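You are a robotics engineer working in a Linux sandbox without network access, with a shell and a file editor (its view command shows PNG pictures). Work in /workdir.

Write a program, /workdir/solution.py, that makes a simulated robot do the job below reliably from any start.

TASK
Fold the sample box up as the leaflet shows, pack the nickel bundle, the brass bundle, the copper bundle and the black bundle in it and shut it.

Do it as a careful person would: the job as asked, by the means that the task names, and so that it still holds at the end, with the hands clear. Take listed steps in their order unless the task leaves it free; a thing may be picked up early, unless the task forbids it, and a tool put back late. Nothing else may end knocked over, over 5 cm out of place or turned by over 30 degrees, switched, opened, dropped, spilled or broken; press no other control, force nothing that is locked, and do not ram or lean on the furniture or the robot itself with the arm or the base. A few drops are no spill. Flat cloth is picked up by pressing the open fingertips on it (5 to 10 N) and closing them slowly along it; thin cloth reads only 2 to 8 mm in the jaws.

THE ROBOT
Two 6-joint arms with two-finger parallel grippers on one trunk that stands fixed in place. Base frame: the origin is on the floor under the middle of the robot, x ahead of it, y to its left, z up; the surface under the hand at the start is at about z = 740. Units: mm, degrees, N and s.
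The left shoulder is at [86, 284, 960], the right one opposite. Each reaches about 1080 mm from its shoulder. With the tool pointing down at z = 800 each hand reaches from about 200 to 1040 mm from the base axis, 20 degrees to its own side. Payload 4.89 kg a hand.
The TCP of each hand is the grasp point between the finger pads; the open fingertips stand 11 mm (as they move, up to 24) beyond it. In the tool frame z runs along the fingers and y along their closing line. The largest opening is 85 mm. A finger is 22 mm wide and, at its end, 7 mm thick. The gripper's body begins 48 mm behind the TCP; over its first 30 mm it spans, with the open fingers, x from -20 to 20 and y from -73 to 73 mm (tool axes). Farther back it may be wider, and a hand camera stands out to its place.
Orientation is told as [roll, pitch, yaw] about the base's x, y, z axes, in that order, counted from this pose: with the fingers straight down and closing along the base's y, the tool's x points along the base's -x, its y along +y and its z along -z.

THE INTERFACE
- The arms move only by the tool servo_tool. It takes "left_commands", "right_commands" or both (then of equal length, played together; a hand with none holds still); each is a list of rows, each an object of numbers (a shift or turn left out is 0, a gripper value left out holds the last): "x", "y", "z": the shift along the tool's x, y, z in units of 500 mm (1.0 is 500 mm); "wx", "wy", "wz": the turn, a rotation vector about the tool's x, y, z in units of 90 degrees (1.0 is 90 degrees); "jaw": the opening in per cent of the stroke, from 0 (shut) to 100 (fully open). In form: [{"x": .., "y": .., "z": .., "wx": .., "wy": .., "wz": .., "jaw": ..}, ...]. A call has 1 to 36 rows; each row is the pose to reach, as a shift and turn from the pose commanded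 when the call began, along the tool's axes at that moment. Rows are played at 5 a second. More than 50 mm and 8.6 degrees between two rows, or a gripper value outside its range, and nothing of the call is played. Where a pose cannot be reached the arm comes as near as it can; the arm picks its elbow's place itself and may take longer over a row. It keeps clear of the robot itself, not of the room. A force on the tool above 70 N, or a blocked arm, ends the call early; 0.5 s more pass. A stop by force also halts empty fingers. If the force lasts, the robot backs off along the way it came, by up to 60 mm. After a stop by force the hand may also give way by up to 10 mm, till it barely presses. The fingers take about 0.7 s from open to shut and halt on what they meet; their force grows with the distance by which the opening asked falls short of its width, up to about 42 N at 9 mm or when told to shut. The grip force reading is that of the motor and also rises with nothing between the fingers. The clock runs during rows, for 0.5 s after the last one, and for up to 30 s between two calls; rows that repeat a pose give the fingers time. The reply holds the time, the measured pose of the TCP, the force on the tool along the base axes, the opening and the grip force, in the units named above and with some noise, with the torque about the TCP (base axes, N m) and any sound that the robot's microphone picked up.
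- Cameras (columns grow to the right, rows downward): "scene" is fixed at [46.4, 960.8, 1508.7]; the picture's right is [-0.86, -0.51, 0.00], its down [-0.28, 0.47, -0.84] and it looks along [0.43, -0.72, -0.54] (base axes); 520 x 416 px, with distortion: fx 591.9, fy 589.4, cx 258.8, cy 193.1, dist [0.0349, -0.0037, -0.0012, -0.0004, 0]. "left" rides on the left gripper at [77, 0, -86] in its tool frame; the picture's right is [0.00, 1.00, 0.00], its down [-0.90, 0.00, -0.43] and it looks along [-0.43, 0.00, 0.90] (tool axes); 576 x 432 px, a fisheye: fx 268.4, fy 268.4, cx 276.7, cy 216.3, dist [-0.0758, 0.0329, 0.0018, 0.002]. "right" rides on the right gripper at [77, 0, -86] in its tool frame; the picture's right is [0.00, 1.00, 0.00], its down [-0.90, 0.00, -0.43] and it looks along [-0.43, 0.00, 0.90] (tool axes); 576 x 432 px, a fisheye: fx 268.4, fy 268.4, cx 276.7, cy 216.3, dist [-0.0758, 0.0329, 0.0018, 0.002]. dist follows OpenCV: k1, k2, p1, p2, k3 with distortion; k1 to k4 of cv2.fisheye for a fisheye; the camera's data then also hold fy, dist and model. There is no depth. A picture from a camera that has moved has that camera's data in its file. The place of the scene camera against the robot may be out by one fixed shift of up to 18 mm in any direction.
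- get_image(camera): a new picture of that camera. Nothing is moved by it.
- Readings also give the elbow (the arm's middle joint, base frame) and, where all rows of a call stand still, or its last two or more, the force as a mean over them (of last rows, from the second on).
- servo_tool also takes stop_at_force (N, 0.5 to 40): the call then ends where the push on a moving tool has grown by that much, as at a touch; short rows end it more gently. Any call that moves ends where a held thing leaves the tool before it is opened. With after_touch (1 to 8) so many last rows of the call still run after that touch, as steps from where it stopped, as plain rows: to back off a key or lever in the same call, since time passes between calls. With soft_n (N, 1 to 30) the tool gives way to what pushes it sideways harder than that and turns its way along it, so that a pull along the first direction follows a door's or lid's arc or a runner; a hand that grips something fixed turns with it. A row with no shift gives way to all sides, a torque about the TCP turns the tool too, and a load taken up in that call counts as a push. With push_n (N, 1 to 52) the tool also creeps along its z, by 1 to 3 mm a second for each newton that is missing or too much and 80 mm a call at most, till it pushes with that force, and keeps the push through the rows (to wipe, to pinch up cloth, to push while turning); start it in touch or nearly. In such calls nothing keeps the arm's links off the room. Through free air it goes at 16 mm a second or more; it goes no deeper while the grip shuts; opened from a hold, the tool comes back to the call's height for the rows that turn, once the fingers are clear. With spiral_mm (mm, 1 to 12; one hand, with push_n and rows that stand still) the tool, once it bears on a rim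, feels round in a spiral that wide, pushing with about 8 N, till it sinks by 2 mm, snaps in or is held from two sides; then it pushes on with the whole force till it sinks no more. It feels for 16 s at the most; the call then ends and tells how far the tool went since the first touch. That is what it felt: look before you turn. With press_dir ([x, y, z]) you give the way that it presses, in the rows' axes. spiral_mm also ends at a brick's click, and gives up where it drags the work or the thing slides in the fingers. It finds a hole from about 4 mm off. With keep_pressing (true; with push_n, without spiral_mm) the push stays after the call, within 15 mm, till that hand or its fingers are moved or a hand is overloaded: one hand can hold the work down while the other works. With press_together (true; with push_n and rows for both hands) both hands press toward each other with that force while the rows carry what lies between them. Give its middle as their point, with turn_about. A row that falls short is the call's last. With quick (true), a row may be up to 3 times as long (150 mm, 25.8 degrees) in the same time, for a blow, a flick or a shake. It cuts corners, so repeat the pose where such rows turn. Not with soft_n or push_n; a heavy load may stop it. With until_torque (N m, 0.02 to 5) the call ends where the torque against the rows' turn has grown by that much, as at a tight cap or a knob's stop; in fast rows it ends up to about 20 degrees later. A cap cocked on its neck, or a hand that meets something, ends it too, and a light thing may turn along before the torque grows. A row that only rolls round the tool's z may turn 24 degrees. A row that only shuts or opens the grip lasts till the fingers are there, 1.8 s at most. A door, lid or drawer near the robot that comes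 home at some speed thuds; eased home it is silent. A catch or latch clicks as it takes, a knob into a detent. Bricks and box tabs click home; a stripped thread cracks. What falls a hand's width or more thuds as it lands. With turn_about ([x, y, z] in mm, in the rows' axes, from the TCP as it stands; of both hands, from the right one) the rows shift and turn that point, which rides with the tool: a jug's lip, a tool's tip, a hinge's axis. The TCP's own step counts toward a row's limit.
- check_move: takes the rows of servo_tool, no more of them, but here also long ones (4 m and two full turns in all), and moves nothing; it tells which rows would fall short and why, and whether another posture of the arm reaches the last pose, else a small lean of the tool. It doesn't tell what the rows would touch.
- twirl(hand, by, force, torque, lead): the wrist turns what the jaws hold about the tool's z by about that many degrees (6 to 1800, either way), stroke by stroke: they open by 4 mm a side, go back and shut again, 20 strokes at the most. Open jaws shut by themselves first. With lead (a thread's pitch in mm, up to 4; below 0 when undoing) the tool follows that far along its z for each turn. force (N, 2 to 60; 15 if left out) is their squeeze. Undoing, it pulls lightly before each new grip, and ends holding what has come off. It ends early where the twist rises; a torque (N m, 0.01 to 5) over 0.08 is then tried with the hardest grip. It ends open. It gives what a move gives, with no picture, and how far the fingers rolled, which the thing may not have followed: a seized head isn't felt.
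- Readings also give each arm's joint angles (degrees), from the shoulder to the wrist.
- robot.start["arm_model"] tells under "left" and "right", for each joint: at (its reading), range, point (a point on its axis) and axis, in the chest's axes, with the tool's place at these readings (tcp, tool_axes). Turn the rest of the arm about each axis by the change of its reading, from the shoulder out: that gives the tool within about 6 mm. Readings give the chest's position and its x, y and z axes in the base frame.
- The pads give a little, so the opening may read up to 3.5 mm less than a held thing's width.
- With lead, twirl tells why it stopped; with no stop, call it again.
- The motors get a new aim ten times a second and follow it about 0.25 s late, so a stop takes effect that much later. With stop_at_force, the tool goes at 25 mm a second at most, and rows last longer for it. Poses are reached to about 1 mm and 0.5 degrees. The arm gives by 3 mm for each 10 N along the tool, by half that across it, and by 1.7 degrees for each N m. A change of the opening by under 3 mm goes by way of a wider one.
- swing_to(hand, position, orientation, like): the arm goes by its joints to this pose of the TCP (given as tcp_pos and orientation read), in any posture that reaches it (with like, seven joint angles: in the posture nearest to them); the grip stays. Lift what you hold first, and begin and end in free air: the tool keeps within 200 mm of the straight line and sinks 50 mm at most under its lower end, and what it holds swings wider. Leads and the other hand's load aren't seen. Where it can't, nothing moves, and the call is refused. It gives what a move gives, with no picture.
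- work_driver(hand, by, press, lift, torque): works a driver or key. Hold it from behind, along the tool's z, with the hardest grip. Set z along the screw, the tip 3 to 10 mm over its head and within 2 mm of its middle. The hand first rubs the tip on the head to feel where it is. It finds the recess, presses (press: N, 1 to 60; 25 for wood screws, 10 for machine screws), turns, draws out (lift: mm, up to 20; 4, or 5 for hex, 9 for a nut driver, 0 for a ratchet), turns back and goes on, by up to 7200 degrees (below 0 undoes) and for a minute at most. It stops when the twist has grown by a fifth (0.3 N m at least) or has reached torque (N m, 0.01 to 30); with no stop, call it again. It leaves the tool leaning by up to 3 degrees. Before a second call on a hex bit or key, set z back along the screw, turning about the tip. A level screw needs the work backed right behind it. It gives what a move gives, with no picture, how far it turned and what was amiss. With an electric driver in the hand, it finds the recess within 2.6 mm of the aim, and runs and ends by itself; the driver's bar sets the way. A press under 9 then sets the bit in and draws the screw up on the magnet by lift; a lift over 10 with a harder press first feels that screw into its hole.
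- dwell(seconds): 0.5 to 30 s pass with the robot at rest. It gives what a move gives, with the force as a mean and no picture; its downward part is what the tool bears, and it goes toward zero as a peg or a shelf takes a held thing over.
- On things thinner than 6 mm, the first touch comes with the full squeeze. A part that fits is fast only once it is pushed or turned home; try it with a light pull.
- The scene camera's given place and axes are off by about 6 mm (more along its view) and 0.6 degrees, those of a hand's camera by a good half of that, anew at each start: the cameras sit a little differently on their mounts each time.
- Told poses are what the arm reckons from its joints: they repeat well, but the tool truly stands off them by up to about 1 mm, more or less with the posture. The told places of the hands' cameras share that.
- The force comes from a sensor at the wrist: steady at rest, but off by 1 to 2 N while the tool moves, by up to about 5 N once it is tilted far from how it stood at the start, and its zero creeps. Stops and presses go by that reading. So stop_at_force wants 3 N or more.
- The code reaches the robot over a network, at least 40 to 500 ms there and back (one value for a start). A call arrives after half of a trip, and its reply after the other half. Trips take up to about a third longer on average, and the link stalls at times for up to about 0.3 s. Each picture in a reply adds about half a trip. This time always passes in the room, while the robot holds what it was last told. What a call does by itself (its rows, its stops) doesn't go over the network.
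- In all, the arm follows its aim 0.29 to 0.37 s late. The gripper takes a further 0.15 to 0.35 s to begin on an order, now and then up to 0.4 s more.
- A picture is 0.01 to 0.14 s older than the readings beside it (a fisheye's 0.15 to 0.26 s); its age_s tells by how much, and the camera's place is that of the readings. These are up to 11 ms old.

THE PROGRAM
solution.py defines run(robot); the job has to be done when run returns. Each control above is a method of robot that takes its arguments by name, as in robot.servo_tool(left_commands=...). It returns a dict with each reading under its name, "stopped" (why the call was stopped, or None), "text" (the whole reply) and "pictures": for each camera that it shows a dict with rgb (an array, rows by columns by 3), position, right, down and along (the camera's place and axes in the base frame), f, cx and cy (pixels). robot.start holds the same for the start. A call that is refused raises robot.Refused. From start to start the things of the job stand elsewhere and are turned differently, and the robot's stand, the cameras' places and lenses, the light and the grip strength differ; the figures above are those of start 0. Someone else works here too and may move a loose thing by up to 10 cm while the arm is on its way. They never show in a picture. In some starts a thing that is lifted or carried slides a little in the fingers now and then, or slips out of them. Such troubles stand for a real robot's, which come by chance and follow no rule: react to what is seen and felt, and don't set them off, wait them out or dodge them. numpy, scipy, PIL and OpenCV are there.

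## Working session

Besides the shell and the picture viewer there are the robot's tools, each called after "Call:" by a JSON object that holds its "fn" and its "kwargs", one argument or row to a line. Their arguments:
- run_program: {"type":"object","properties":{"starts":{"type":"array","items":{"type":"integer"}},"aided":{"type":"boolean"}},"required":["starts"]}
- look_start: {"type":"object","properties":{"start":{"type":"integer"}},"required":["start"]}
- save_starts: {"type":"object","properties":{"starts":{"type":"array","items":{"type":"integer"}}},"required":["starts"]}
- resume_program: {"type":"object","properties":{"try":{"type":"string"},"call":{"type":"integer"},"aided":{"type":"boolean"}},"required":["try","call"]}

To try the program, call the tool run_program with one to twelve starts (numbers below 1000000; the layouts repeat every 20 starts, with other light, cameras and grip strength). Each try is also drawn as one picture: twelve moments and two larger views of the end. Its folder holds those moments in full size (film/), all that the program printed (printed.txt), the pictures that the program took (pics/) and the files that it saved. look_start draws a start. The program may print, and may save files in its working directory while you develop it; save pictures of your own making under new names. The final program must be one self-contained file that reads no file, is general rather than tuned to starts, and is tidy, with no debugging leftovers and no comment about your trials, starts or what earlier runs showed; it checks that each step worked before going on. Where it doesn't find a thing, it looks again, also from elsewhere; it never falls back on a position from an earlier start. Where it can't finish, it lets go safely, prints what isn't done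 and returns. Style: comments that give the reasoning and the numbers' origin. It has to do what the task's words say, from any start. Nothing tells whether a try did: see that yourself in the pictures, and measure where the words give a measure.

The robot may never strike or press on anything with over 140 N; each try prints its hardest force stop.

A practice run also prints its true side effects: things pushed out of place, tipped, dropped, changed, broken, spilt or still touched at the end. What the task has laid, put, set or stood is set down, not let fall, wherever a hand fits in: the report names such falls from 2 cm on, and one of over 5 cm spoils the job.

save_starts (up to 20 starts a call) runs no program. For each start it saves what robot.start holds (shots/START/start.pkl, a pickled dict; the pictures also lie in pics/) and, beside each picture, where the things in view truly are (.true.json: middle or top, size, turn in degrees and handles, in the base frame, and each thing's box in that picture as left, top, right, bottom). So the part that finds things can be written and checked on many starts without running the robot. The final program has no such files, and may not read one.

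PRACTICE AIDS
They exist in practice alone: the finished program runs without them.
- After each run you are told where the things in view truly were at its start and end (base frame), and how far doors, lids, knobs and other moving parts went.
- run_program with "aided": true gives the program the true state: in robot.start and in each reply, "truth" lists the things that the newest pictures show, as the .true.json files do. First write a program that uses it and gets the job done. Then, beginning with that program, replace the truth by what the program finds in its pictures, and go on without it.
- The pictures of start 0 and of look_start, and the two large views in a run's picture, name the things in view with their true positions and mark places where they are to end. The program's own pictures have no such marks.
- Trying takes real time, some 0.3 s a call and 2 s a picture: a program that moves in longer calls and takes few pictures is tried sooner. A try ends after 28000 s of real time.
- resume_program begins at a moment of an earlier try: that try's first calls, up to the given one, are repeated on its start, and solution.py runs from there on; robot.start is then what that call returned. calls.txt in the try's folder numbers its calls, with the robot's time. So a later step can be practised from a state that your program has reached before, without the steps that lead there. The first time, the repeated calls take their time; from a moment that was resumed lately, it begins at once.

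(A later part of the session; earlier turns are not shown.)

```bash
cd /workdir; sed -n 1,370p src/e_job.py
```

```text
# ---------------------------------------------------------------------------------------------------
# The job
# ---------------------------------------------------------------------------------------------------
SPRING_BACK = 0.585  # a crease held bent for some seconds comes to rest at this share of that bend
LATCHED = {"front wall": 89, "wall top": 80, "inner wall": 100, "near side": 89, "far side": 89}
# The lid as it stands for packing, as it springs back from half shut and from shut, and shut.
LID_SHAPES = [{"back wall": wall, "lid": lid, "flap": flap}
              for wall, lid, flap in ((46, 10, 53), (50, 40, 60), (52, 52, 60), (88, 92, 88))]
# Each bundle's row in the tray, as the X at which it comes down and the X to which it is then slid. The rows leave
# the wings their way down. Brass is slid up to nickel, so that black and both fingers fit in the gap that is left.
ROWS = {"nickel": (-43, -43), "brass": (-4, -17), "copper": (45, 45), "black": (14, 14)}


class Job:
    def __init__(self, robot):
        self.rig = Rig(robot)
        self.box = self.front = self.rear = None
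        self.dazzled = set()        # hands whose camera is too overexposed to show the card
        self.flanks = list(FLANKS)  # in the order in which the sides are folded
        self.needs = None           # what the folding in hand asks of the box's place
        self.pinned = None          # (hand, Y) while a hand holds the blank down
        self.shapes = [{}]          # other bends that the box may have, where a step can end in several ways
        self.bundles = {}           # where those lie that are still to be packed
        self.lifted, self.packed = set(), []

    def steps(self):
        """The leaflet's steps with the packing before the last, as (what it does, method, arguments)."""
        return [("find the blank and the bundles", self.survey),
                ("fold one side up", self.fold_side, 0),
                ("slide the blank to where there is room", self.make_room, TRAY_NEEDS),
                ("fold the other side up", self.fold_side, 1),
                ("turn the back ears in", self.fold_ears, "back"),
                ("turn the front ears in", self.fold_ears, "front"),
                ("stand the sides upright", self.straighten_sides),
                ("crease the inner wall", self.crease_inner_wall),
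                ("raise the front wall", self.raise_front_wall),
                ("roll the front wall over and latch it", self.latch_front_wall),
                ("slide the box to where there is room", self.make_room, LID_NEEDS),
                ("fold the near wing in", self.fold_wing, "near"),
                ("fold the far wing in", self.fold_wing, "far"),
                ("crease the flap", self.crease_flap),
                ("raise the back wall", self.raise_back_wall),
                *((f"pack the {name} bundle", self.pack, name) for name in BUNDLES),
                ("shut the lid", self.shut_lid),
                ("take the hands away", self.park, *SIDE)]

    def attempt(self, step, *arguments):
        """Do a step. After a hitch: let go, see where everything is by now, and begin the step again."""
        for tries in range(1, 5):
            try:
                if tries > 1 and self.box:
                    self.take_stock()
                    if self.needs:
                        self.make_room(self.needs)
                return step(*arguments)
            except Hitch:
                self.withdraw()
                if tries == 4:
                    raise

    # ----- poses in the box's frame

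    def finger(self, tip, fingers=(0, 0, -1), camera=(1, 0, 0), opening=0.0):
        return tip_pose(self.box.point(tip), tool(self.box.vector(fingers), self.box.vector(camera)), opening)

    def straddle(self, first, second, x=0.0):
        """Open fingers whose tips' inner edges are at two (Y, Z) points, the first nearer the front."""
        first, second = np.asarray(first, float), np.asarray(second, float)
        across = second - first
        return self.finger((x, *(first + second) / 2), (0, across[1], -across[0]), opening=np.linalg.norm(across))

    def outward(self, hand):
        return 1 if hand == self.rear else -1

    def other(self, hand):
        return self.front if hand == self.rear else self.rear

    def headroom(self):
        """The height at which fingertips pass safely over the box as it is now."""
        return max(110, max(face[:, 2].max() for face in self.box.faces()) - TABLE + 40)

    def park(self, *hands):
        goals = {hand: (np.array([380, SIDE[hand] * 520, TABLE + 290]), LEVEL, 0.0) for hand in hands}
        goals = {hand: goal for hand, goal in goals.items() if np.linalg.norm(self.rig.pose(hand)[0] - goal[0]) > 10}
        if goals:
            self.rig.travel(goals, 210)

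    # ----- looking

    def overview(self, x):
        """Both cameras 510 mm over the table, where each sees all of it."""
        self.rig.travel({hand: camera_pose((x, SIDE[hand] * 200, TABLE + 510), (-1, 0, 0), 0) for hand in SIDE}, 250)
        return [self.rig.look(hand) for hand in SIDE]

    def survey(self):
        """Find the flat blank, and use it to calibrate the hand cameras, whose mounts are some 4 mm out."""
        rig = self.rig
        for x in (400, 460, 340):
            views = self.overview(x)
            box, share = max((fit_box([view], Box(search_box(view, Box((420, 0, 90)), 280, range(0, 360, 4))), np.zeros(6))
                              for view in views), key=lambda fit: fit[1])
            if share > 0.6:
                break
        else:
            raise Hitch("the blank is not to be seen")
        self.rear, self.front = ("left", "right") if box.handed < 0 else ("right", "left")
        self.park(self.front)
        fits = {}
        for hand in (self.rear, self.front):
            # Seen with the camera on three sides of the hand, an error of the mount and of the blank part ways.
            own = [view for view in views if view.hand == hand]
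            for heading in (75, 0, -75):
                camera = np.array([*spoke(180 + SIDE[hand] * heading), 0])
                rig.travel({hand: camera_pose(box.point((0, 55, 300)) - 70 * camera, camera, 20)})
                own.append(rig.look(hand))
            fits[hand] = fit_box(own, box, rig.corrections[hand])
            if hand == self.rear:
                self.park(hand)
        self.dazzled = {hand for hand, (_, share) in fits.items() if share < 0.7}
        if len(self.dazzled) == 2:
            raise Hitch("the views of the blank do not agree")
        self.box = fits[self.rear if self.front in self.dazzled else self.front][0]
        self.bundles = self.loose_bundles(views)

    def loose_bundles(self, views, middle=(520, 0), radius=400):
        found = find_bundles([view for view in views if view.hand not in self.dazzled], np.array(middle), radius)
        return {name: place for name, place in found.items() if name not in self.packed and not self.box.holds(place[:2])}

    def take_stock(self, x=400):
        """Look over the whole table again: somebody may have moved the box or a bundle."""
        views = self.overview(x)
        self.locate(min(views, key=lambda view: (view.hand in self.dazzled, abs(view.eye[1] - self.box.place[1]))))
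        self.bundles.update(self.loose_bundles(views))
        self.park(*SIDE)

    def locate(self, view):
        """Update the box's place from a view, searching round if somebody has moved it. Returns whether found.

        In its right place 80 % or more of the box's edges match, in a wrong one seldom more than 40 %.
        """
        box, share = follow_box(view, [self.box.changed(bend=shape) for shape in self.shapes])
        if share > 0.5:
            self.box = box
        return share > 0.5

    def watcher(self, hand):
        """The hand that does this one's looking: itself or, if its camera is dazzled, the other one."""
        if hand not in self.dazzled:
            return hand
        self.park(hand)
        self.unpin()
        return self.other(hand)

    def inspect(self, hand, y):
        """Look down on the box from over a place on its length, and update where it is."""
        watcher = self.watcher(hand)
        for x, further, z in ((-40, 0, 270), (10, 40, 330)):
            eye = self.box.point((x, y + further * self.outward(watcher), z))
            self.rig.travel({watcher: camera_pose(eye, self.box.vector((1, 0, 0)), 15)}, self.headroom())
            view = self.rig.look(watcher)
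            if self.locate(view):
                if watcher != hand:
                    self.stand_back(watcher)
                return view
        raise Hitch("the box is not to be seen")

    def glance(self, hand):
        """A look from where the hand is, just before it touches the box. Returns how far that has been moved."""
        place = self.box.place
        if hand not in self.dazzled:
            self.locate(self.rig.look(hand))
        return np.linalg.norm((self.box.place - place)[:2])

    def measure(self, view, name, low=0, high=112):
        self.box.bend[name] = measure_bend(view, self.box, name, np.arange(low, high + 1, 2))
        return self.box.bend[name]

    # ----- holding the blank down

    def pin(self, hand, y, lean):
        """Press a leaning finger on the blank, then have the other hand look at how it lies.

        The lean keeps the gripper out of the other hand's way. 36 N holds against a 15 N push on an edge.
        """
        rig, other, out = self.rig, self.other(hand), self.outward(hand)

        def at(z):
            return self.finger((0, y, z), (0, -out * lean, -1), (0, out, 0))

        if self.pinned == (hand, y):
            return other
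        self.unpin()
        self.stand_back(other)
        rig.travel({hand: at(110)}, self.headroom())
        if self.glance(hand) > 10:
            raise Hitch("the box was moved while the hand was on its way")
        rig.move(hand, at(60))
        if rig.move(hand, at(11), stop_at_force=6):
            raise Hitch("the holding finger met something on its way down")
        self.pinned, place, pose = (hand, y), self.box.place, at(7)
        rig.move(hand, pose)
        rig.play({hand: [pose] * 6}, push_n=36, keep_pressing=True, press_dir=[float(v) for v in pose[1].T @ -UP])
        rig.aim[hand] = rig.pose(hand)
        if other not in self.dazzled:
            self.inspect(other, y - 105 * out)
        if np.linalg.norm((self.box.place - place)[:2]) > 10:
            raise Hitch("the box was moved before it was held")
        return other

    def unpin(self):
        if self.pinned:
            hand, self.pinned = self.pinned[0], None
            self.rig.move(hand, shifted(self.rig.aim[hand], 20 * UP), step=10)
            self.rig.aim[hand] = self.rig.pose(hand)
            self.rig.move(hand, shifted(self.rig.aim[hand], 100 * UP), step=40)

    def stand_back(self, hand):
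        """Get a free hand out of the way, to its own end of the box."""
        out = self.outward(hand)
        if out * self.box.local(self.rig.tip(hand))[1] < 230:
            tip = self.box.point((0, 280 * out, 220))
            tip[0] = max(tip[0], 400)
            self.rig.travel({hand: tip_pose(tip, LEVEL)}, self.headroom())

    def withdraw(self):
        """Let go of everything and lift both hands clear, the one that holds the blank down last."""
        holder = self.pinned and self.pinned[0]
        for hand in sorted(SIDE, key=lambda h: h == holder):
            with contextlib.suppress(Hitch):
                if hand == holder:
                    self.unpin()
                self.rig.aim[hand] = pose = self.rig.pose(hand)
                if self.rig.opening(hand) > 1.5:
                    self.rig.grip(hand, min(STROKE, self.rig.opening(hand) + 20))
                self.rig.move(hand, shifted(pose, UP * max(0, TABLE + 200 - self.rig.tip(hand)[2])), step=15)

    # ----- folding a panel that lies flat

    def lift_edge(self, hand, edge, out, radius, push, angle):
        """Lift a flat panel's edge by friction, as nothing gets under card that lies on the table.

        The side of the shut fingertips is pressed against the edge and swung up about the crease; a fresh
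        crease takes some 7 N at the edge. Returns how far out from its expected place the edge was met.
        """
        rig = self.rig
        camera = out if out[1] else (1, 0, 0)

        def at(beyond, z):
            return self.finger(edge + out * (beyond + 11) + UP * z, camera=camera)

        def beyond(position):
            return (self.box.local(position) - edge) @ out - 11

        rig.travel({hand: at(7, 110)}, detour=60 if out[0] else 0)
        rig.move(hand, at(7, 28))
        idle, z = rig.force(hand), 0.9  # the tips just miss the table and cover 2 mm of the card's edge
        rig.play({hand: [at(7, h) for h in (23, 18, 13, 8, 5, 3.5, 2.2, z)]}, stop_at_force=5)
        if rig.tip(hand)[2] > TABLE + 2.5:
            raise Hitch("something lies where the finger has to go down")
        depth = -0.7 * push / STIFFNESS
        rig.move(hand, at(depth, z), step=3)
        for _ in range(6):
            felt = (rig.force(hand) - idle) @ self.box.vector(out)
            if felt > push - 1 or depth < -14:
                break
            depth -= (push + 0.5 - felt) / STIFFNESS
            rig.move(hand, at(depth, z), step=2)
        met = beyond(rig.pose(hand)[0])
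        if felt > 2 * push:
            rig.move(hand, at(9, z + 2))
            raise Hitch("the card's edge is not where it was seen")
        if felt < push / 2:
            rig.move(hand, at(7, 20))
            return 0.0  # an earlier try has already lifted it
        swing = radius + depth - met  # a smaller circle than the edge's keeps the push on
        rig.play({hand: [at(met - radius + swing * c, z + swing * s) for c, s in spoke(np.arange(5, angle + 1, 5)).T]})
        return met

    def fold(self, hand, name, along, length, peak, hold, aside=0, lean=0.0, push=14):
        """Bend a panel up to `peak` and hold it there, so that it takes a set.

        Card sticks to the pads, so the fingertip moves along the arc of the place that it touches.
        `aside` and `lean` take the finger toward its own side, away from the holding hand.
        """
        _, hinge, out, _ = PANELS[name]
        out = np.array([*out, 0.0])
        hinge, camera = np.array([hinge[0], hinge[1] + along, 0.0]), out if out[1] else (1, 0, 0)
        met = self.lift_edge(hand, hinge + out * length, out, length, push, 55)

        def at(reach, z, share=1):
            tip = hinge + out * (reach + 11 + met) + [0, aside * share, z]
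            return self.finger(tip, (0, -lean * np.clip(1 - reach / length, 0, 1), -1), camera)

        def on_face(angle, gap=CARD / 2):
            reach, z = (length - 12) * spoke(angle) + gap * spoke(angle - 90)
            return at(reach, z + CARD / 2)

        rows = line(self.rig.aim[hand], at(length + 9, 0.8 * length, 0), 10)
        # Let go, the panel stands at about 28 degrees: high enough to be pushed over from outside.
        rows += line(rows[-1], at(length + 5, 5), 10)
        rows += [at(length * c + CARD / 2, max(4, length * s - 11)) for c, s in spoke(np.arange(15, 91, 7.5)).T]
        if peak > 90:
            rows += [on_face(angle) for angle in np.linspace(97, peak, int((peak - 90) / 8) + 1)]
        self.rig.play({hand: rows})
        self.rig.wait(hold)
        rows = [on_face(angle, 4) for angle in np.linspace(peak, 80, int((peak - 80) / 18) + 2)]
        clear = at(length * max(0.3, spoke(peak * SPRING_BACK)[0]) + 6, length - 12)
        rows += line(rows[-1], clear, 15)
        self.rig.play({hand: line(self.rig.aim[hand], rows[0], 15)[:-1] + rows + line(clear, shifted(clear, 80 * UP), 25)})
        self.box.bend[name] = peak * SPRING_BACK

    def crease(self, hand, name, rest, look_from, **how):
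        """Fold a panel so that it stays at `rest`, and look whether it does."""
        self.fold(hand, name, peak=rest / SPRING_BACK + 4, **how)  # the arm gives by about 4 degrees
        if self.measure(self.inspect(hand, look_from), name) < rest - 14:
            raise Hitch(f"the {name} does not stay folded")

    # ----- the tray

    def fold_side(self, which):
        """The near side comes first, as no bundle lies there, unless it is too near the robot to be reached."""
        if which == 0:
            self.flanks = list(FLANKS)[::1 if spare_reach(self.box, self.rear, [(139, 30)]) > 0 else -1]
        hand = self.pin(self.front, -25, 0.65)
        self.crease(hand, f"{self.flanks[which]} side", 78, 80, along=0, length=43.5, hold=5, aside=30)

    def make_room(self, needs):
        """Slide the box, by the side that was folded first, to where the bundles and the trunk are out of the way."""
        self.needs, hand, rig = needs, self.rear, self.rig
        goal = choose_place(self.box, self.bundles, needs, {"front": self.front, "rear": self.rear})
        if np.all(goal == self.box.place):
            return
        self.unpin()
        self.stand_back(self.front)
        x = FLANKS[self.flanks[0]] * (76.5 + 24 * spoke(self.box.bend[f"{self.flanks[0]} side"])[0])

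        def at(z, opening):
            return self.finger((x, 0, z), camera=(0, 1, 0), opening=opening)

        rig.travel({hand: at(110, 36)})
        rig.move(hand, at(55, 36))
        if rig.move(hand, at(20, 36), stop_at_force=5):
            raise Hitch("the fingers met the side instead of passing it")
        rig.grip(hand, 0)
        if rig.opening(hand) < 0.8:
            raise Hitch("the fingers missed the side")
        start, rows = self.box.place, []
        for place in np.linspace(start, goal, int(np.linalg.norm(goal - start) / 3) + 2):
            self.box = self.box.changed(place)
            rows.append(at(20, 0))
        rig.play({hand: rows})
        rig.grip(hand, 30)
        rig.move(hand, at(110, 30))
        self.inspect(hand, 60)
        if np.linalg.norm(self.box.place - goal) > 10:
            raise Hitch("the box did not slide as far as it had to")

    def fold_ears(self, end):
        """Swing both ears of one end round by 155 degrees, from which they spring back to square."""
        way = 1 if end == "back" else -1
        hand = self.pin(self.front, -25, 0.65) if end == "back" else self.pin(self.rear, 25, 0.6)
        for flank, sign in FLANKS.items():
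            def at(angle, gap=0, z=None):
                # The finger bears on the ear 38 mm from its crease. It thickens upward, so it starts with its
                # flat side on the near ear, and leans outward on the far one, where the arm has room for that.
                normal = spoke(angle)
                spot = [79.5, 66] + 38 * spoke(angle + 90) + normal * (CARD / 2 + gap)
                if flank == "near" and angle < 90:
                    x, y = spot + 11 * normal
                    return self.finger((x, way * y, z or 20), camera=(normal[0], way * normal[1], 0))
```

```bash
cd /workdir; sed -n 370,740p src/e_job.py
```

```text
                    return self.finger((x, way * y, z or 20), camera=(normal[0], way * normal[1], 0))
                x, y = spot + [np.clip(28 * normal[0], -7, 7), 11]
                lean = max(0, normal[0])
                return self.finger((sign * x, way * y, z or 20 - 10 * lean), (-sign * 0.36 * lean, 0, -1), (0, way, 0))

            if self.box.bend[f"{flank} {end} ear"] < 45:
                self.rig.travel({hand: at(0, 18, 110)}, detour=40)
                self.rig.move(hand, at(0, 18), at(0, 4), *(at(angle) for angle in range(0, 161, 8)))
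                self.rig.wait(3)
                self.rig.move(hand, *(at(angle, 3) for angle in range(160, 69, -15)), at(70, 3, 100))
                self.box.bend.update({f"{flank} {end} ear": 88, f"{flank} side": 68})
        view = self.inspect(hand, 80 * way)
        for flank in FLANKS:
            self.measure(view, f"{flank} side", 40)
        for name in (f"{flank} {end} ear" for flank in FLANKS):
            # Turned in, an ear hides in front of other card; all that shows is whether it still sticks out.
            self.box.bend[name] = measure_bend(view, self.box, name, [10, 88, 88])
        if min(self.box.bend[f"{flank} {end} ear"] for flank in FLANKS) < 45:
            raise Hitch(f"a {end} ear still sticks out")

    def straighten_sides(self):
        """Bending the ears has opened the sides to 68 degrees, which lifts the ears too high for the front wall."""
        hand = self.pin(self.rear, 25, 0.6)
        for flank, sign in FLANKS.items():
            def at(x, z):
                return self.finger((sign * (x + 7), -30, z), camera=(0, -1, 0))

            self.rig.travel({hand: at(108, 110)}, detour=40)
            self.rig.move(hand, at(108, 29), at(92, 29))
            # The finger thickens upward, so with its tip here the side stands at 91 degrees, on its ears.
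            self.rig.move(hand, at(79, 29), step=5)
            self.rig.wait(1)
            self.rig.move(hand, at(100, 29), at(100, 110), step=20)
        view = self.inspect(hand, -80)
        if min(self.measure(view, f"{flank} side", 40) for flank in FLANKS) < 72:
            raise Hitch("the sides still lean out")

    def crease_inner_wall(self):
        """Hook the inner wall over while the front wall still lies on the table to bear the push.

        Once the front wall stands, a push on the inner wall would only bend the front wall's crease.
        """
        hand = self.pin(self.rear, 25, 0.6)

        def at(y, z):
            return self.finger((0, y - 11, z), camera=(0, -1, 0))

        self.lift_edge(hand, np.array([0, -160, 0]), np.array([0, -1, 0]), 46, 13, 45)
        # A few mm inside the edge's arc all the way, which keeps the front wall pressed flat.
        arc = ((-138, 33), (-128, 35), (-118, 36), (-108, 35), (-98, 30), (-91, 23), (-87, 15))
        self.rig.move(hand, *(at(y, z) for y, z in arc), step=4)
        self.rig.wait(4)
        self.rig.move(hand, at(-100, 35), at(-135, 45), at(-135, 110), step=12)
        self.box.bend.update({"wall top": 8, "inner wall": 85})
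        if self.measure(self.inspect(hand, -80), "inner wall") < 65:
            raise Hitch("the inner wall does not stay folded")

    def raise_front_wall(self):
        hand = self.pin(self.rear, 25, 0.6)
        self.fold(hand, "front wall", 0, 51.5, 90, 4, push=12)
        if self.measure(self.inspect(hand, -80), "front wall", 0, 70) < 35:
            raise Hitch("the front wall does not stay up")

    def latch_front_wall(self):
        """Squeeze the inner wall down over the ears, then press on the wall's top till the tabs click home."""
        rig, hand, presser = self.rig, self.pin(self.rear, 25, 0.6), self.rear

        def ready(y, z):
            return self.straddle((y, z), (y, z) + 65 * spoke(40), 38)

        # One fingertip backs the front wall, the other follows the inner wall 30 mm from its crease. Listed are
        # how far that wall has dipped below level, where its crease then is, and the backing tip's height,
        # which starts high so that the wall's top cannot escape outward.
        squeeze = [self.straddle((-70.5, backing), (y, z) + 30 * spoke(-dip) + CARD / 2 * spoke(90 - dip), 38)
                   for dip, y, z, backing in ((5, -68, 51.4, 31), (20, -67.5, 51, 31), (35, -67, 50.5, 28), (50, -66, 50, 25),
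                                              (65, -65, 50, 21), (78, -63.5, 49, 19), (90, -62, 48, 18))]
        rig.travel({hand: ready(-150, 85)})
        rig.move(hand, ready(-94, 18), step=15)
        rig.move(hand, ready(-80, 24), ready(-70, 31), step=4)
        for done, pose in enumerate(squeeze, 1):
            rig.move(hand, pose, step=5)
            if rig.opening(hand) > pose[2] + 13:
                break  # the inner wall has slipped off the fingertip and stands edgewise between the fingers
        else:
            rig.grip(hand, 0)
        # Front wall, ear and inner wall make three layers between the fingers.
        if not (6 < rig.opening(hand) < 19 and self.press_tabs_home(hand, presser)):
            rig.move(hand, *squeeze[:done][::-1], ready(-70, 31), ready(-94, 18), step=5)  # as it came, or it hooks
            rig.move(hand, ready(-150, 85), step=15)
            raise Hitch("the tabs did not click into their slots")
        rig.grip(hand, 25)
        rig.move(hand, shifted(rig.aim[hand], 90 * UP), step=20)
        self.stand_back(hand)
        self.box.bend.update(LATCHED)
        if self.measure(self.inspect(presser, 30), "front wall", 30, 92) < 72:
            raise Hitch("the front wall has come undone")
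        self.box.bend.update(LATCHED)

    def press_tabs_home(self, pincher, presser):
        """Press the pinched inner wall down its last 3 mm. Returns whether the tabs clicked.

        Bending the 7 mm strip on top takes some 35 N. The pinch holds the tabs over their slots but also
        brakes the wall, so it pulls downward and is slackened step by step, which sweeps the tabs across the slots.
        """
        def on_top(z):
            # The tips' lowest edge is put so that the ridge, at Y = -62, meets the middle of the rear one.
            position, axes, _ = within_roll(presser, self.finger((-55.5, -64.7, z), (0.3, -0.3, -1), (-1, 0, 0)))
            return position - 11 * axes[:, 0], axes, 0

        rig, clicks, pinch = self.rig, self.rig.clicks, self.rig.aim[pincher]
        self.unpin()
        rig.travel({presser: on_top(100)})
        rig.move(presser, on_top(57))
        rig.move(presser, on_top(41), step=3, stop_at_force=5)
        touch = rig.aim[presser]
        for depth in (17, 19, 21):
            rig.move(presser, shifted(touch, -depth * UP), step=2)
            for opening in (4.4, 7.6, 11):
                if rig.clicks == clicks:
                    rig.play({pincher: [(pinch[0] - 5 * UP, pinch[1], opening)] * 4})
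            if rig.clicks > clicks:
                break
            slipped_off = rig.pose(presser)[0][2] < touch[0][2] - 6
            touch = shifted(touch, self.box.vector((0, -2 if slipped_off else 1, 0)))
            rig.move(presser, touch, step=4)
            rig.move(pincher, (*pinch[:2], 0))
        rig.move(presser, touch, step=4)
        rig.move(presser, shifted(touch, 30 * UP), shifted(touch, self.box.vector((0, 100, 70))), step=15)
        return rig.clicks > clicks

    # ----- the lid

    def fold_wing(self, flank):
        """A wing has to stand a little past square to enter the tray."""
        hand = self.pin(self.front, 155, 0.5)
        self.crease(hand, f"{flank} wing", 95, 230, along=182, length=35.5, hold=5, aside=18, lean=0.25, push=15)

    def crease_flap(self):
        """The flap is only started: its spring against the front wall is what keeps the lid shut."""
        hand = self.pin(self.front, 155, 0.5)
        self.crease(hand, "flap", 56, 230, along=0, length=36, hold=0.5, push=15)

    def on_lid(self, wall, lid, distance, gap=0):
        """(Y, Z) of a point on the lid's outside, that far from its crease, at these two bends."""
        return ([69, CARD / 2] + 43 * spoke(wall) + distance * spoke(wall + lid)
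                + (CARD / 2 + gap) * spoke(wall + lid - 90))

    def raise_back_wall(self):
        """Swing the lid up by a wing till a finger fits under it, then push it upright."""
        rig, hand, self.needs = self.rig, self.pin(self.front, -10, 0.5), None
        if self.box.bend["back wall"] < 20:
            # The fingers lean with the wing, at 95 degrees, or their grip would set it square.
            fingers, spot = -unit([0.09, 1, 1]), np.array([-70.3, 188 - 69, 20])  # from the back wall's crease

            def on_wing(angle, opening, back=0):
                swing = turn((1, 0, 0), angle)
                tip = [0, 69, CARD / 2] + swing @ (spot - back * fingers)
                return (*self.finger(tip, swing @ fingers, swing @ [0, 1, 0])[:2], opening)

            rig.travel({hand: on_wing(0, 25, 45)}, 80)
            rig.move(hand, on_wing(0, 25), step=15)
            rig.grip(hand, 0)
            if rig.opening(hand) < 0.8:
                raise Hitch("the fingers missed the wing")
            rig.play({hand: [on_wing(angle, 0) for angle in range(3, 61, 3)]})
            rig.wait(2)
            rig.play({hand: [on_wing(angle, 0) for angle in range(55, 29, -5)]})
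            rig.grip(hand, 25)
            rig.move(hand, on_wing(30, 25, 60), shifted(on_wing(30, 0, 60), self.box.vector((0, 120, 20))), step=20)
            self.box.bend.update({"back wall": 26, "far wing": 94})

        def under(wall, lid, distance):
            # The finger leans back by 35 degrees, so that only its tip's edge touches the lid.
            return self.finger((-50, *self.on_lid(wall, lid, distance) + 11 * spoke(-35)), (0, *-spoke(55)), (0, *spoke(-35)))

        rig.travel({hand: under(22, 0, 155)}, 0)
        rig.move(hand, under(22, 0, 115))
        rig.move(hand, under(40, 0, 112), under(60, 0, 105), under(80, 0, 100), under(90, 3, 100), under(90, 25, 100), step=10)
        rig.wait(4)
        rig.move(hand, under(80, 10, 100), under(45, 5, 100), shifted(under(45, 5, 100), self.box.vector((0, 70, 0))), step=15)
        self.park(hand)
        self.unpin()
        self.box.bend.update(LID_SHAPES[0])
        if self.measure(self.inspect(self.front, -20), "back wall", 0, 70) < 34:
            raise Hitch("the back wall does not stay up")

    # ----- packing

    def over(self, hand, place, z, opening=38):
        """Fingers across a bundle. The camera goes on the robot's side of the hand, away from the leaflet."""
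        along = np.array([*spoke(place[2]), 0])
        camera = along * np.sign(along @ [-1, 0.35 * SIDE[hand], 0] or 1)
        return (*tip_pose((*place[:2], TABLE + z), tool(-UP, camera), BUNDLE[1])[:2], opening)

    def fetcher(self, place):
        """The front hand packs, as the lid is not in its way, unless the bundle is out of its reach."""
        return self.front if np.linalg.norm(from_shoulder(self.front, place)) < REACH else self.rear

    def hover(self, hand, place, opening=38):
        self.park(self.other(hand))
        pose = within_reach(hand, self.over(hand, place, 130, opening))
        self.rig.travel({hand: pose}, self.headroom() if np.linalg.norm(pose[0] - self.rig.aim[hand][0]) > 30 else 0)

    def find(self, name):
        """Hover over a bundle and return where it lies just now."""
        for search in range(5):
            if name not in self.bundles:
                self.take_stock((400, 470, 340, 540, 400)[search])
            if name in self.bundles:
                place = self.bundles.pop(name)
                hand = self.watcher(self.fetcher(place))
                self.hover(hand, place)
                seen = self.loose_bundles([self.rig.look(hand)], place, 130).get(name)
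                if seen is not None:
                    self.bundles[name] = seen
                    if np.linalg.norm((seen - place)[:2]) < 25:
                        return seen
        raise Hitch(f"the {name} bundle is not to be seen")

    def newcomer(self, hand):
        """The place of a bundle in the tray that is none of those already packed, or None."""
        places = bundles_in_tray(self.inspect(hand, -10), self.box)
        rows = [self.box.point((ROWS[name][1], 0, 0))[:2] for name in self.packed]
        apart = np.reshape([np.sum((place[:2] - row) ** 2) for place in places for row in rows], (len(places), len(rows)))
        known = linear_sum_assignment(apart)[0]
        return next((place for number, place in enumerate(places) if number not in known), None)

    def in_row(self, name, place, askew=90):
        off = self.box.local([*place[:2], TABLE])[:2] - (ROWS[name][1], 2)
        return np.all(abs(off) < (13, 17)) and abs(wrap(2 * (place[2] - self.box.place[2]))) <= 2 * askew

    def pack(self, name):
        """Lay a bundle in its row. One that has slipped from the fingers is looked for in the tray first."""
        place = self.newcomer(self.front) if name in self.lifted else None
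        if place is None or not self.in_row(name, place, askew=15):
            place = self.find(name) if place is None else place
            hand = self.fetcher(place)
            self.carry_in(hand, name, place)
            place = self.newcomer(hand)
            if place is None or not self.in_row(name, place):
                raise Hitch(f"the {name} bundle does not lie in its row")
        self.bundles.pop(name, None)
        self.packed.append(name)

    def carry_in(self, hand, name, place):
        rig = self.rig
        floor, opening = (CARD, 27) if self.box.holds(place[:2]) else (0, 38)
        self.hover(hand, place, opening)
        rig.move(hand, self.over(hand, place, 55 if floor else 32, opening))
        if rig.move(hand, self.over(hand, place, floor + 7.5, opening), stop_at_force=6):
            raise Hitch(f"a finger came down on something at the {name} bundle")
        rig.grip(hand, 0)
        if not 12 < rig.opening(hand) < 21:
            raise Hitch(f"the {name} bundle is not between the fingers")
        self.lifted.add(name)
        way = [self.over(hand, place, z, 0) for z in (floor + 20, 75)]
        x, y, z = self.box.local(way[-1][0])
        if y > 20 and not floor:  # round the raised lid, with room for the gripper's 73 mm beside its 72
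            way += [(self.box.point((np.copysign(max(abs(x), 175), x), to, z)), way[-1][1], 0) for to in (y, -10)]
        try:
            rig.move(hand, *way, carrying=True)
            self.lay_in_row(hand, name)
        except Hitch:
            if rig.opening(hand) > 12:  # still held: put it back rather than let it fall
                rig.travel({hand: way[-1]}, 75, carrying=True)
                rig.move(hand, *way[::-1], carrying=True)
                rig.move(hand, self.over(hand, place, floor + 5, 0), step=5, stop_at_force=4)
            raise

    def lay_in_row(self, hand, name):
        """Lower the held bundle till it is felt to lie on the tray's floor, and let go."""
        rig, (entry, row) = self.rig, ROWS[name]

        def at(x, z, opening=0):
            return (*self.finger((x, 3, z), camera=(0, -1, 0), opening=BUNDLE[1])[:2], opening)

        def lower(x, z):
            rig.move(hand, at(x, z), step=5, stop_at_force=4, carrying=True)
            if rig.tip(hand)[2] > TABLE + 25:  # it is 10.5 on the floor, 28.5 on another bundle
                raise Hitch(f"the {name} bundle does not go down into its row")

        rig.travel({hand: at(entry, 100)}, 75, carrying=True)
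        self.glance(hand)
        rig.move(hand, at(entry, 100), at(entry, 64), carrying=True)
        if entry != row:
            lower(entry, 13.5)
            rig.move(hand, *(shifted(rig.aim[hand], self.box.vector((to - entry, 0, 1))) for to in (row - 2, row)),
                     step=5, carrying=True)
        lower(row, 7)
        if rig.opening(hand) < 12:
            raise Hitch(f"the {name} bundle has slipped out of the fingers")
        rig.grip(hand, 21.5)
        rig.move(hand, at(row, 130, 21.5), step=20)

    def span(self, wall, lid, distance=62, slope=None, gap=0):
        """One fingertip on the lid. The other trails 75 mm behind it, down a slope or else 2 mm off the back wall."""
        first = self.on_lid(wall, lid, distance, gap)
        slope = slope or np.degrees(np.arccos((72.5 - first[0]) / 75))
        return self.straddle(first, first + 75 * spoke(-slope), -45)

    def shut_lid(self):
        """Bring the lid down with the rear hand, while the front one keeps the box from sliding and tucks the flap in."""
        rig, hand, guide = self.rig, self.rear, self.front
        self.park(hand)
        self.inspect(guide, -10)
        self.shapes = LID_SHAPES

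        def at_wall(gap, z):
            return self.finger((-35, -80.5 - gap, z), (0, 0.45, -1), (0, -1, 0))

        # The wings catch on the back ears if the lid passes 55 degrees before the back wall is up. So a lid that is
        # bent from an earlier try is pushed near its crease, by a finger that drags it away from there.
        if self.box.bend["lid"] < 25:
            way = ((42, 8, 95, 55, 25), (46, 10, 95, 55), (70, 12, 95, 55), (88, 20, 95, 52), (89, 40, 90, 45), (89, 55, 70, 42))
        else:
            way = ((45, 40, 18, 28, 25), (50, 45, 14, 28, 5), (70, 50, 24, 30, 4), (89, 53, 42, 34, 2))
        behind = shifted(self.span(*way[0]), self.box.vector((0, 30, 30)))
        rig.travel({guide: at_wall(25, 60), hand: behind}, self.headroom())
        rig.move(guide, at_wall(10, 16), at_wall(0, 16), step=8)
        try:
            if rig.move(hand, *(self.span(*pose) for pose in (*way, (89, 65), (89, 72))), step=5, stop_at_force=20):
                raise Hitch("the lid meets something on its way down")
            rig.move(guide, at_wall(25, 20), step=10)
            self.tuck_flap(hand, guide)
            rig.move(hand, self.span(89, 90), self.span(89, 97), step=2)  # past square, as the arm gives
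            if rig.tip(hand)[2] < TABLE + 30:  # 23 with the lid down, 36 with its flap on top of the wall
                rig.wait(8)
        finally:
            # The hand leaves backward, so that a lid that springs up cannot get between the fingers.
            rig.move(hand, shifted(rig.aim[hand], self.box.vector((0, 8, 22))), step=4)
            rig.move(hand, behind, step=20)
        self.stand_back(guide)
        # Seen from behind, a lid that has risen by 5 degrees or more shows beyond the front wall.
        if self.measure(self.inspect(hand, 190), "lid", 0, 92) < 82:
            raise Hitch("the lid does not stay shut")

    def tuck_flap(self, hand, guide):
        """Take the flap by its very edge, push it 5 mm past the inner wall's face at Y = -60, and lower the lid."""
        def on_flap(y, z):
            return self.finger((0, y - 10.8, z - 3.8), (0, 0.18, -1), (0, -1, 0))

        rig = self.rig
        rig.move(guide, on_flap(-105, 60), on_flap(-90, 60), step=8)
        # The lid gives way a little, so that the flap's edge clears the wall.
        tuck = ((-86, 59.5, 72), (-82, 59, 72), (-79, 57.5, 71.5), (-76, 56, 71), (-72.5, 54, 70.5), (-69, 52.5, 70),
                (-65.5, 51.5, 69.5), (-62, 50.5, 69), (-59, 50.5, 69), (-55.5, 50.5, 69))
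        rig.play({guide: [on_flap(y, z) for y, z, _ in tuck], hand: [self.span(89, lid) for *_, lid in tuck]})
        rig.move(hand, self.span(89, 73), self.span(89, 82), step=1.5)
        # The push stays on while the finger draws back, so a lid that has caught on it drops before the flap is free.
        rig.play({guide: [on_flap(y, 50.5) for y in np.linspace(-56, -63, 8)],
                  hand: [self.span(89, lid) for lid in np.linspace(83, 86, 8)]})
        rig.move(guide, on_flap(-80, 53), on_flap(-120, 100), step=8)


def run(robot):
    job = Job(robot)
    steps = job.steps()
    for index, (what, *step) in enumerate(steps):
        try:
            job.attempt(*step)
        except Hitch as hitch:
            print(f"Could not {what}: {hitch}. Not done:", "; ".join(later[0] for later in steps[index:]))
            return
```

```bash
cd /workdir; cat src/z_dev.py S P M; ./mk; python fake.py 2>&1 | tail -5
```

```text
# ======================= dev overlay =======================
import pickle, time, traceback, sys
np.set_printoptions(precision=1,suppress=True,linewidth=200)
_LOG=open("log.txt","w"); _T0=time.time()
def log(*a): _LOG.write(" ".join(map(str,a))+"\n"); _LOG.flush()
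class Spy:
    def __init__(s,robot): s.r=robot; s.start=robot.start; s.Refused=robot.Refused; s.n=0; s.T={}; s.last={}; s.job=None; s.new={}; s.take(robot.start); s.t=0; s.meta={}
    def take(s,r):
        s.new={t['name']:t for t in r.get('truth',[]) or []}; s.T.update(s.new)
    def bends(s,T=None):
        o={}; T=s.T if T is None else T
        if not s.job or not s.job.box: return o
        for n in PANELS:
            k=n.replace('wing','lid wing').replace('flap','lid flap').replace('near','right' if s.job.box.handed>0 else 'left').replace('far','left' if s.job.box.handed>0 else 'right')
            if 'sample box '+k in T: o[n]=T['sample box '+k]['now']
        return o
    def place(s):
        b=s.T.get('sample box')
        if b is None: return None
        return np.array([*b['centre'][:2],b['yaw']+90.])
    def err(s):
        p=s.place(); b=s.job.box
        if p is None or b is None: return ''
        d=b.vector(np.eye(3))@np.r_[b.place[:2]-p[:2],0]; return 'err(%.1f,%.1f,%.1f)'%(d[0],d[1],wrap(b.place[2]-p[2]))
    def state(s):
        cur={''.join(w[0] for w in k.split()).upper() if ' ' in k else k:round(v) for k,v in s.bends(s.new).items()}
        if 'FW' in cur and 0: pass
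        cur={}
        for k,v in s.bends(s.new).items(): cur[SH[k]]=round(v)
        b=s.new.get('sample box')
        if b: cur['box']='%d,%d,y%.0f'%(*b['centre'][:2],b['yaw'])+(',t%.0f'%b['tilt'] if b['tilt']>1 else '')
        for n in BUNDLES:
            t=s.new.get(n+' bundle')
            if t and (n not in s.last or np.linalg.norm(np.subtract(t['centre'],s.last[n+'_']))>2):
                cur[n]='%d,%d,%d'%tuple(t['centre']); s.last[n+'_']=t['centre']
        o=' '.join('%s=%s'%(k,v) for k,v in cur.items() if s.last.get(k,0)!=v); s.last.update(cur); return o
    def __getattr__(s,name):
        def f(**k):
            s.n+=1
            r=getattr(s.r,name)(**k); s.take(r)
            fr=[x for x in traceback.extract_stack()[:-1] if x.name not in('call','play','move','travel','grip','wait','look','<listcomp>','<dictcomp>')][-1]
            s.t=r.get('time_s',s.t); o='#%d %.0fs %s:%d %s'%(s.n,s.t,fr.name,fr.lineno,{'servo_tool':'','get_image':'LOOK'}.get(name,name))
            b=s.job.box
            for h in SIDE:
                if h+'_commands' in k and name=='servo_tool' and b is not None:
                    s.job.rig.reading=r; F=np.array(r[h+'_contact_force'])@b.axes().T
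                    o+=' %s(%.1f,%.1f,%.1f) F(%.0f,%.0f,%.0f)'%('F' if h==s.job.front else 'R',*b.local(s.job.rig.tip(h)),*F)+(' j%.1f'%r[h+'_opening'] if r[h+'_opening']>.5 else '')
            if name=='get_image':
                s.meta[s.n]=dict(hand=k['camera'],poses={h:s.job.rig.pose(h) for h in SIDE},box=b and (b.place.copy(),b.handed,dict(b.bend)),corr=copy.deepcopy(s.job.rig.corrections),place=s.place(),bend=s.bends(),opening=s.job.rig.opening(k['camera']),where=[x.name for x in traceback.extract_stack()[-5:-2]],T={n:s.T.get(n+' bundle') for n in BUNDLES})
                pickle.dump(s.meta,open('meta.pkl','wb'))
            extra=[l for l in r.get('text','').split('\n') if l.startswith('heard') or 'short' in l]; extra=[e[:150] for e in extra]
            log(o,'|',s.state(),('STOP '+str(r['stopped'])[:110]) if r.get('stopped') else '',*extra)
            return r
        return f
SH={'near side':'NS','far side':'FS','near front ear':'NFE','far front ear':'FFE','near back ear':'NBE','far back ear':'FBE','front wall':'FRW','wall top':'WT','inner wall':'IW','back wall':'BW','lid':'LID','near wing':'NW','far wing':'FW','flap':'FLAP'}
_fit,_mb,_fb,_cp=fit_box,measure_bend,find_bundles,choose_place
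def fit_box(*a,**k):
    b,q=_fit(*a,**k); old=SPY.job.box; SPY.job.box=b; log('  fit %.2f'%q,b.place,SPY.err(),*a[2:]); SPY.job.box=old; return b,q
def measure_bend(v,b,n,an):
    r=_mb(v,b,n,an); log('  bend',n,r,'true',SPY.bends().get(n)); return r
def find_bundles(*a,**k):
    r=_fb(*a,**k); o=''
    for n,p in r.items():
        t=SPY.T.get(n+' bundle'); o+=' %s %s'%(n,p if not t else 'err'+str(np.r_[p[:2]-t['centre'][:2],wrap(2*(p[2]-t['yaw']-90))/2]))
    log('  bundles',o); return r
_bt=bundles_in_tray
def bundles_in_tray(v,b):
    r=_bt(v,b); log('  tray',*['%d,%d,%d'%(*b.local([*p[:2],TABLE])[:2],wrap(2*(p[2]-b.place[2]))/2) for p in r]); return r
def choose_place(b,*a):
    r=_cp(b,*a); log('  move',r-b.place); return r
_att=Job.attempt
def _attempt(self,step,*a):
    def f(*a):
        try: return step(*a)
        except Hitch as e: log('!! HITCH',e); raise
    return _att(self,f,*a)
Job.attempt=_attempt
_run=run
def run(robot):
    global SPY
    SPY=Spy(robot); job=SPY.job=Job(SPY); steps=job.steps(); first=0; hist={}
    if RESUME:
        hist=pickle.load(open(RESUME[0],'rb')); first=RESUME[1]; SPY.n,d,rd,bx=hist[first]
        job.__dict__.update(d); job.rig.__dict__.update(rd)
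        if bx: job.box=Box(bx[0]); job.box.handed=bx[1]; job.box.bend=bx[2]
        hist={k:v for k,v in hist.items() if k<=first}
    for i,(what,*step) in enumerate(steps):
        if i<first: continue
        b=job.box
        hist[i]=copy.deepcopy((SPY.n,{k:v for k,v in job.__dict__.items() if k not in('rig','box')},{k:v for k,v in job.rig.__dict__.items() if k not in('robot','reading')},b and (b.place,b.handed,b.bend))); pickle.dump(hist,open('state.pkl','wb'))
        log('== step %d call %d %s  [%.0fs/%.0f]'%(i,SPY.n,what,SPY.t,time.time()-_T0))
        if i>=UNTIL: break
        try: job.attempt(*step)
        except Exception as e:
            log('!! FAILED',what,repr(e),traceback.format_exc()[-600:] if not isinstance(e,Hitch) else ''); break
    else:
        log('== DONE [%.0fs/%.0f]'%(SPY.t,time.time()-_T0))
    log('== end',{SH[k]:round(v) for k,v in SPY.bends().items()},[(n[:2],job.box.local(SPY.T[n+' bundle']['centre'])) for n in BUNDLES if n+' bundle' in SPY.T and job.box])
    if 'extra' in globals(): extra(job)
#!/bin/bash
# S RUN : hitches and ends
for d in runs/$1_start*; do echo "--- $d"; awk '/^== step/{s=$3} /^!!|^== DONE|^== end|  move/{print s": "substr($0,1,330)}' $d/log.txt; done
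#!/bin/bash
# P RUN/START STEP [maxlines] : the log of one step
sed -n "/^== step $2 /,/^== step $(($2+1)) /p" runs/${1%/*}_start${1#*/}/log.txt | sed 's/stopped in row/row/; s/; the commanded.*//; s/out of reach, approached as far as the arm can/OOR/' | cut -c1-${W:-175} | head -${3:-60}
#!/usr/bin/env python3
import sys,glob,os
from PIL import Image
d=sorted(glob.glob('/workdir/runs/*/'))[-1]
a=sys.argv[1:]
if a and a[0].startswith('@'):
    k=a[0][1:].split('/'); d=glob.glob('/workdir/runs/%s_start%s/'%(k[0],k[1] if len(k)>1 else '*'))[0]; a=a[1:]
fs=[f for f in sorted(glob.glob(d+'pics/*.png')) if not os.path.basename(f).startswith('000')]
if a: fs=[fs[int(i)] for i in a]
n=min(3,len(fs)); W=Image.new('RGB',(576*n,432*((len(fs)+n-1)//n)))
for i,p in enumerate(fs): W.paste(Image.open(p),((i%n)*576,(i//n)*432)); print(os.path.basename(p),end=' ')
W.save('/workdir/pics/t.png')
!! HITCH the lid does not stay shut
!! HITCH the lid does not stay shut
!! HITCH the lid does not stay shut
!! FAILED shut the lid Hitch('the lid does not stay shut') 
```

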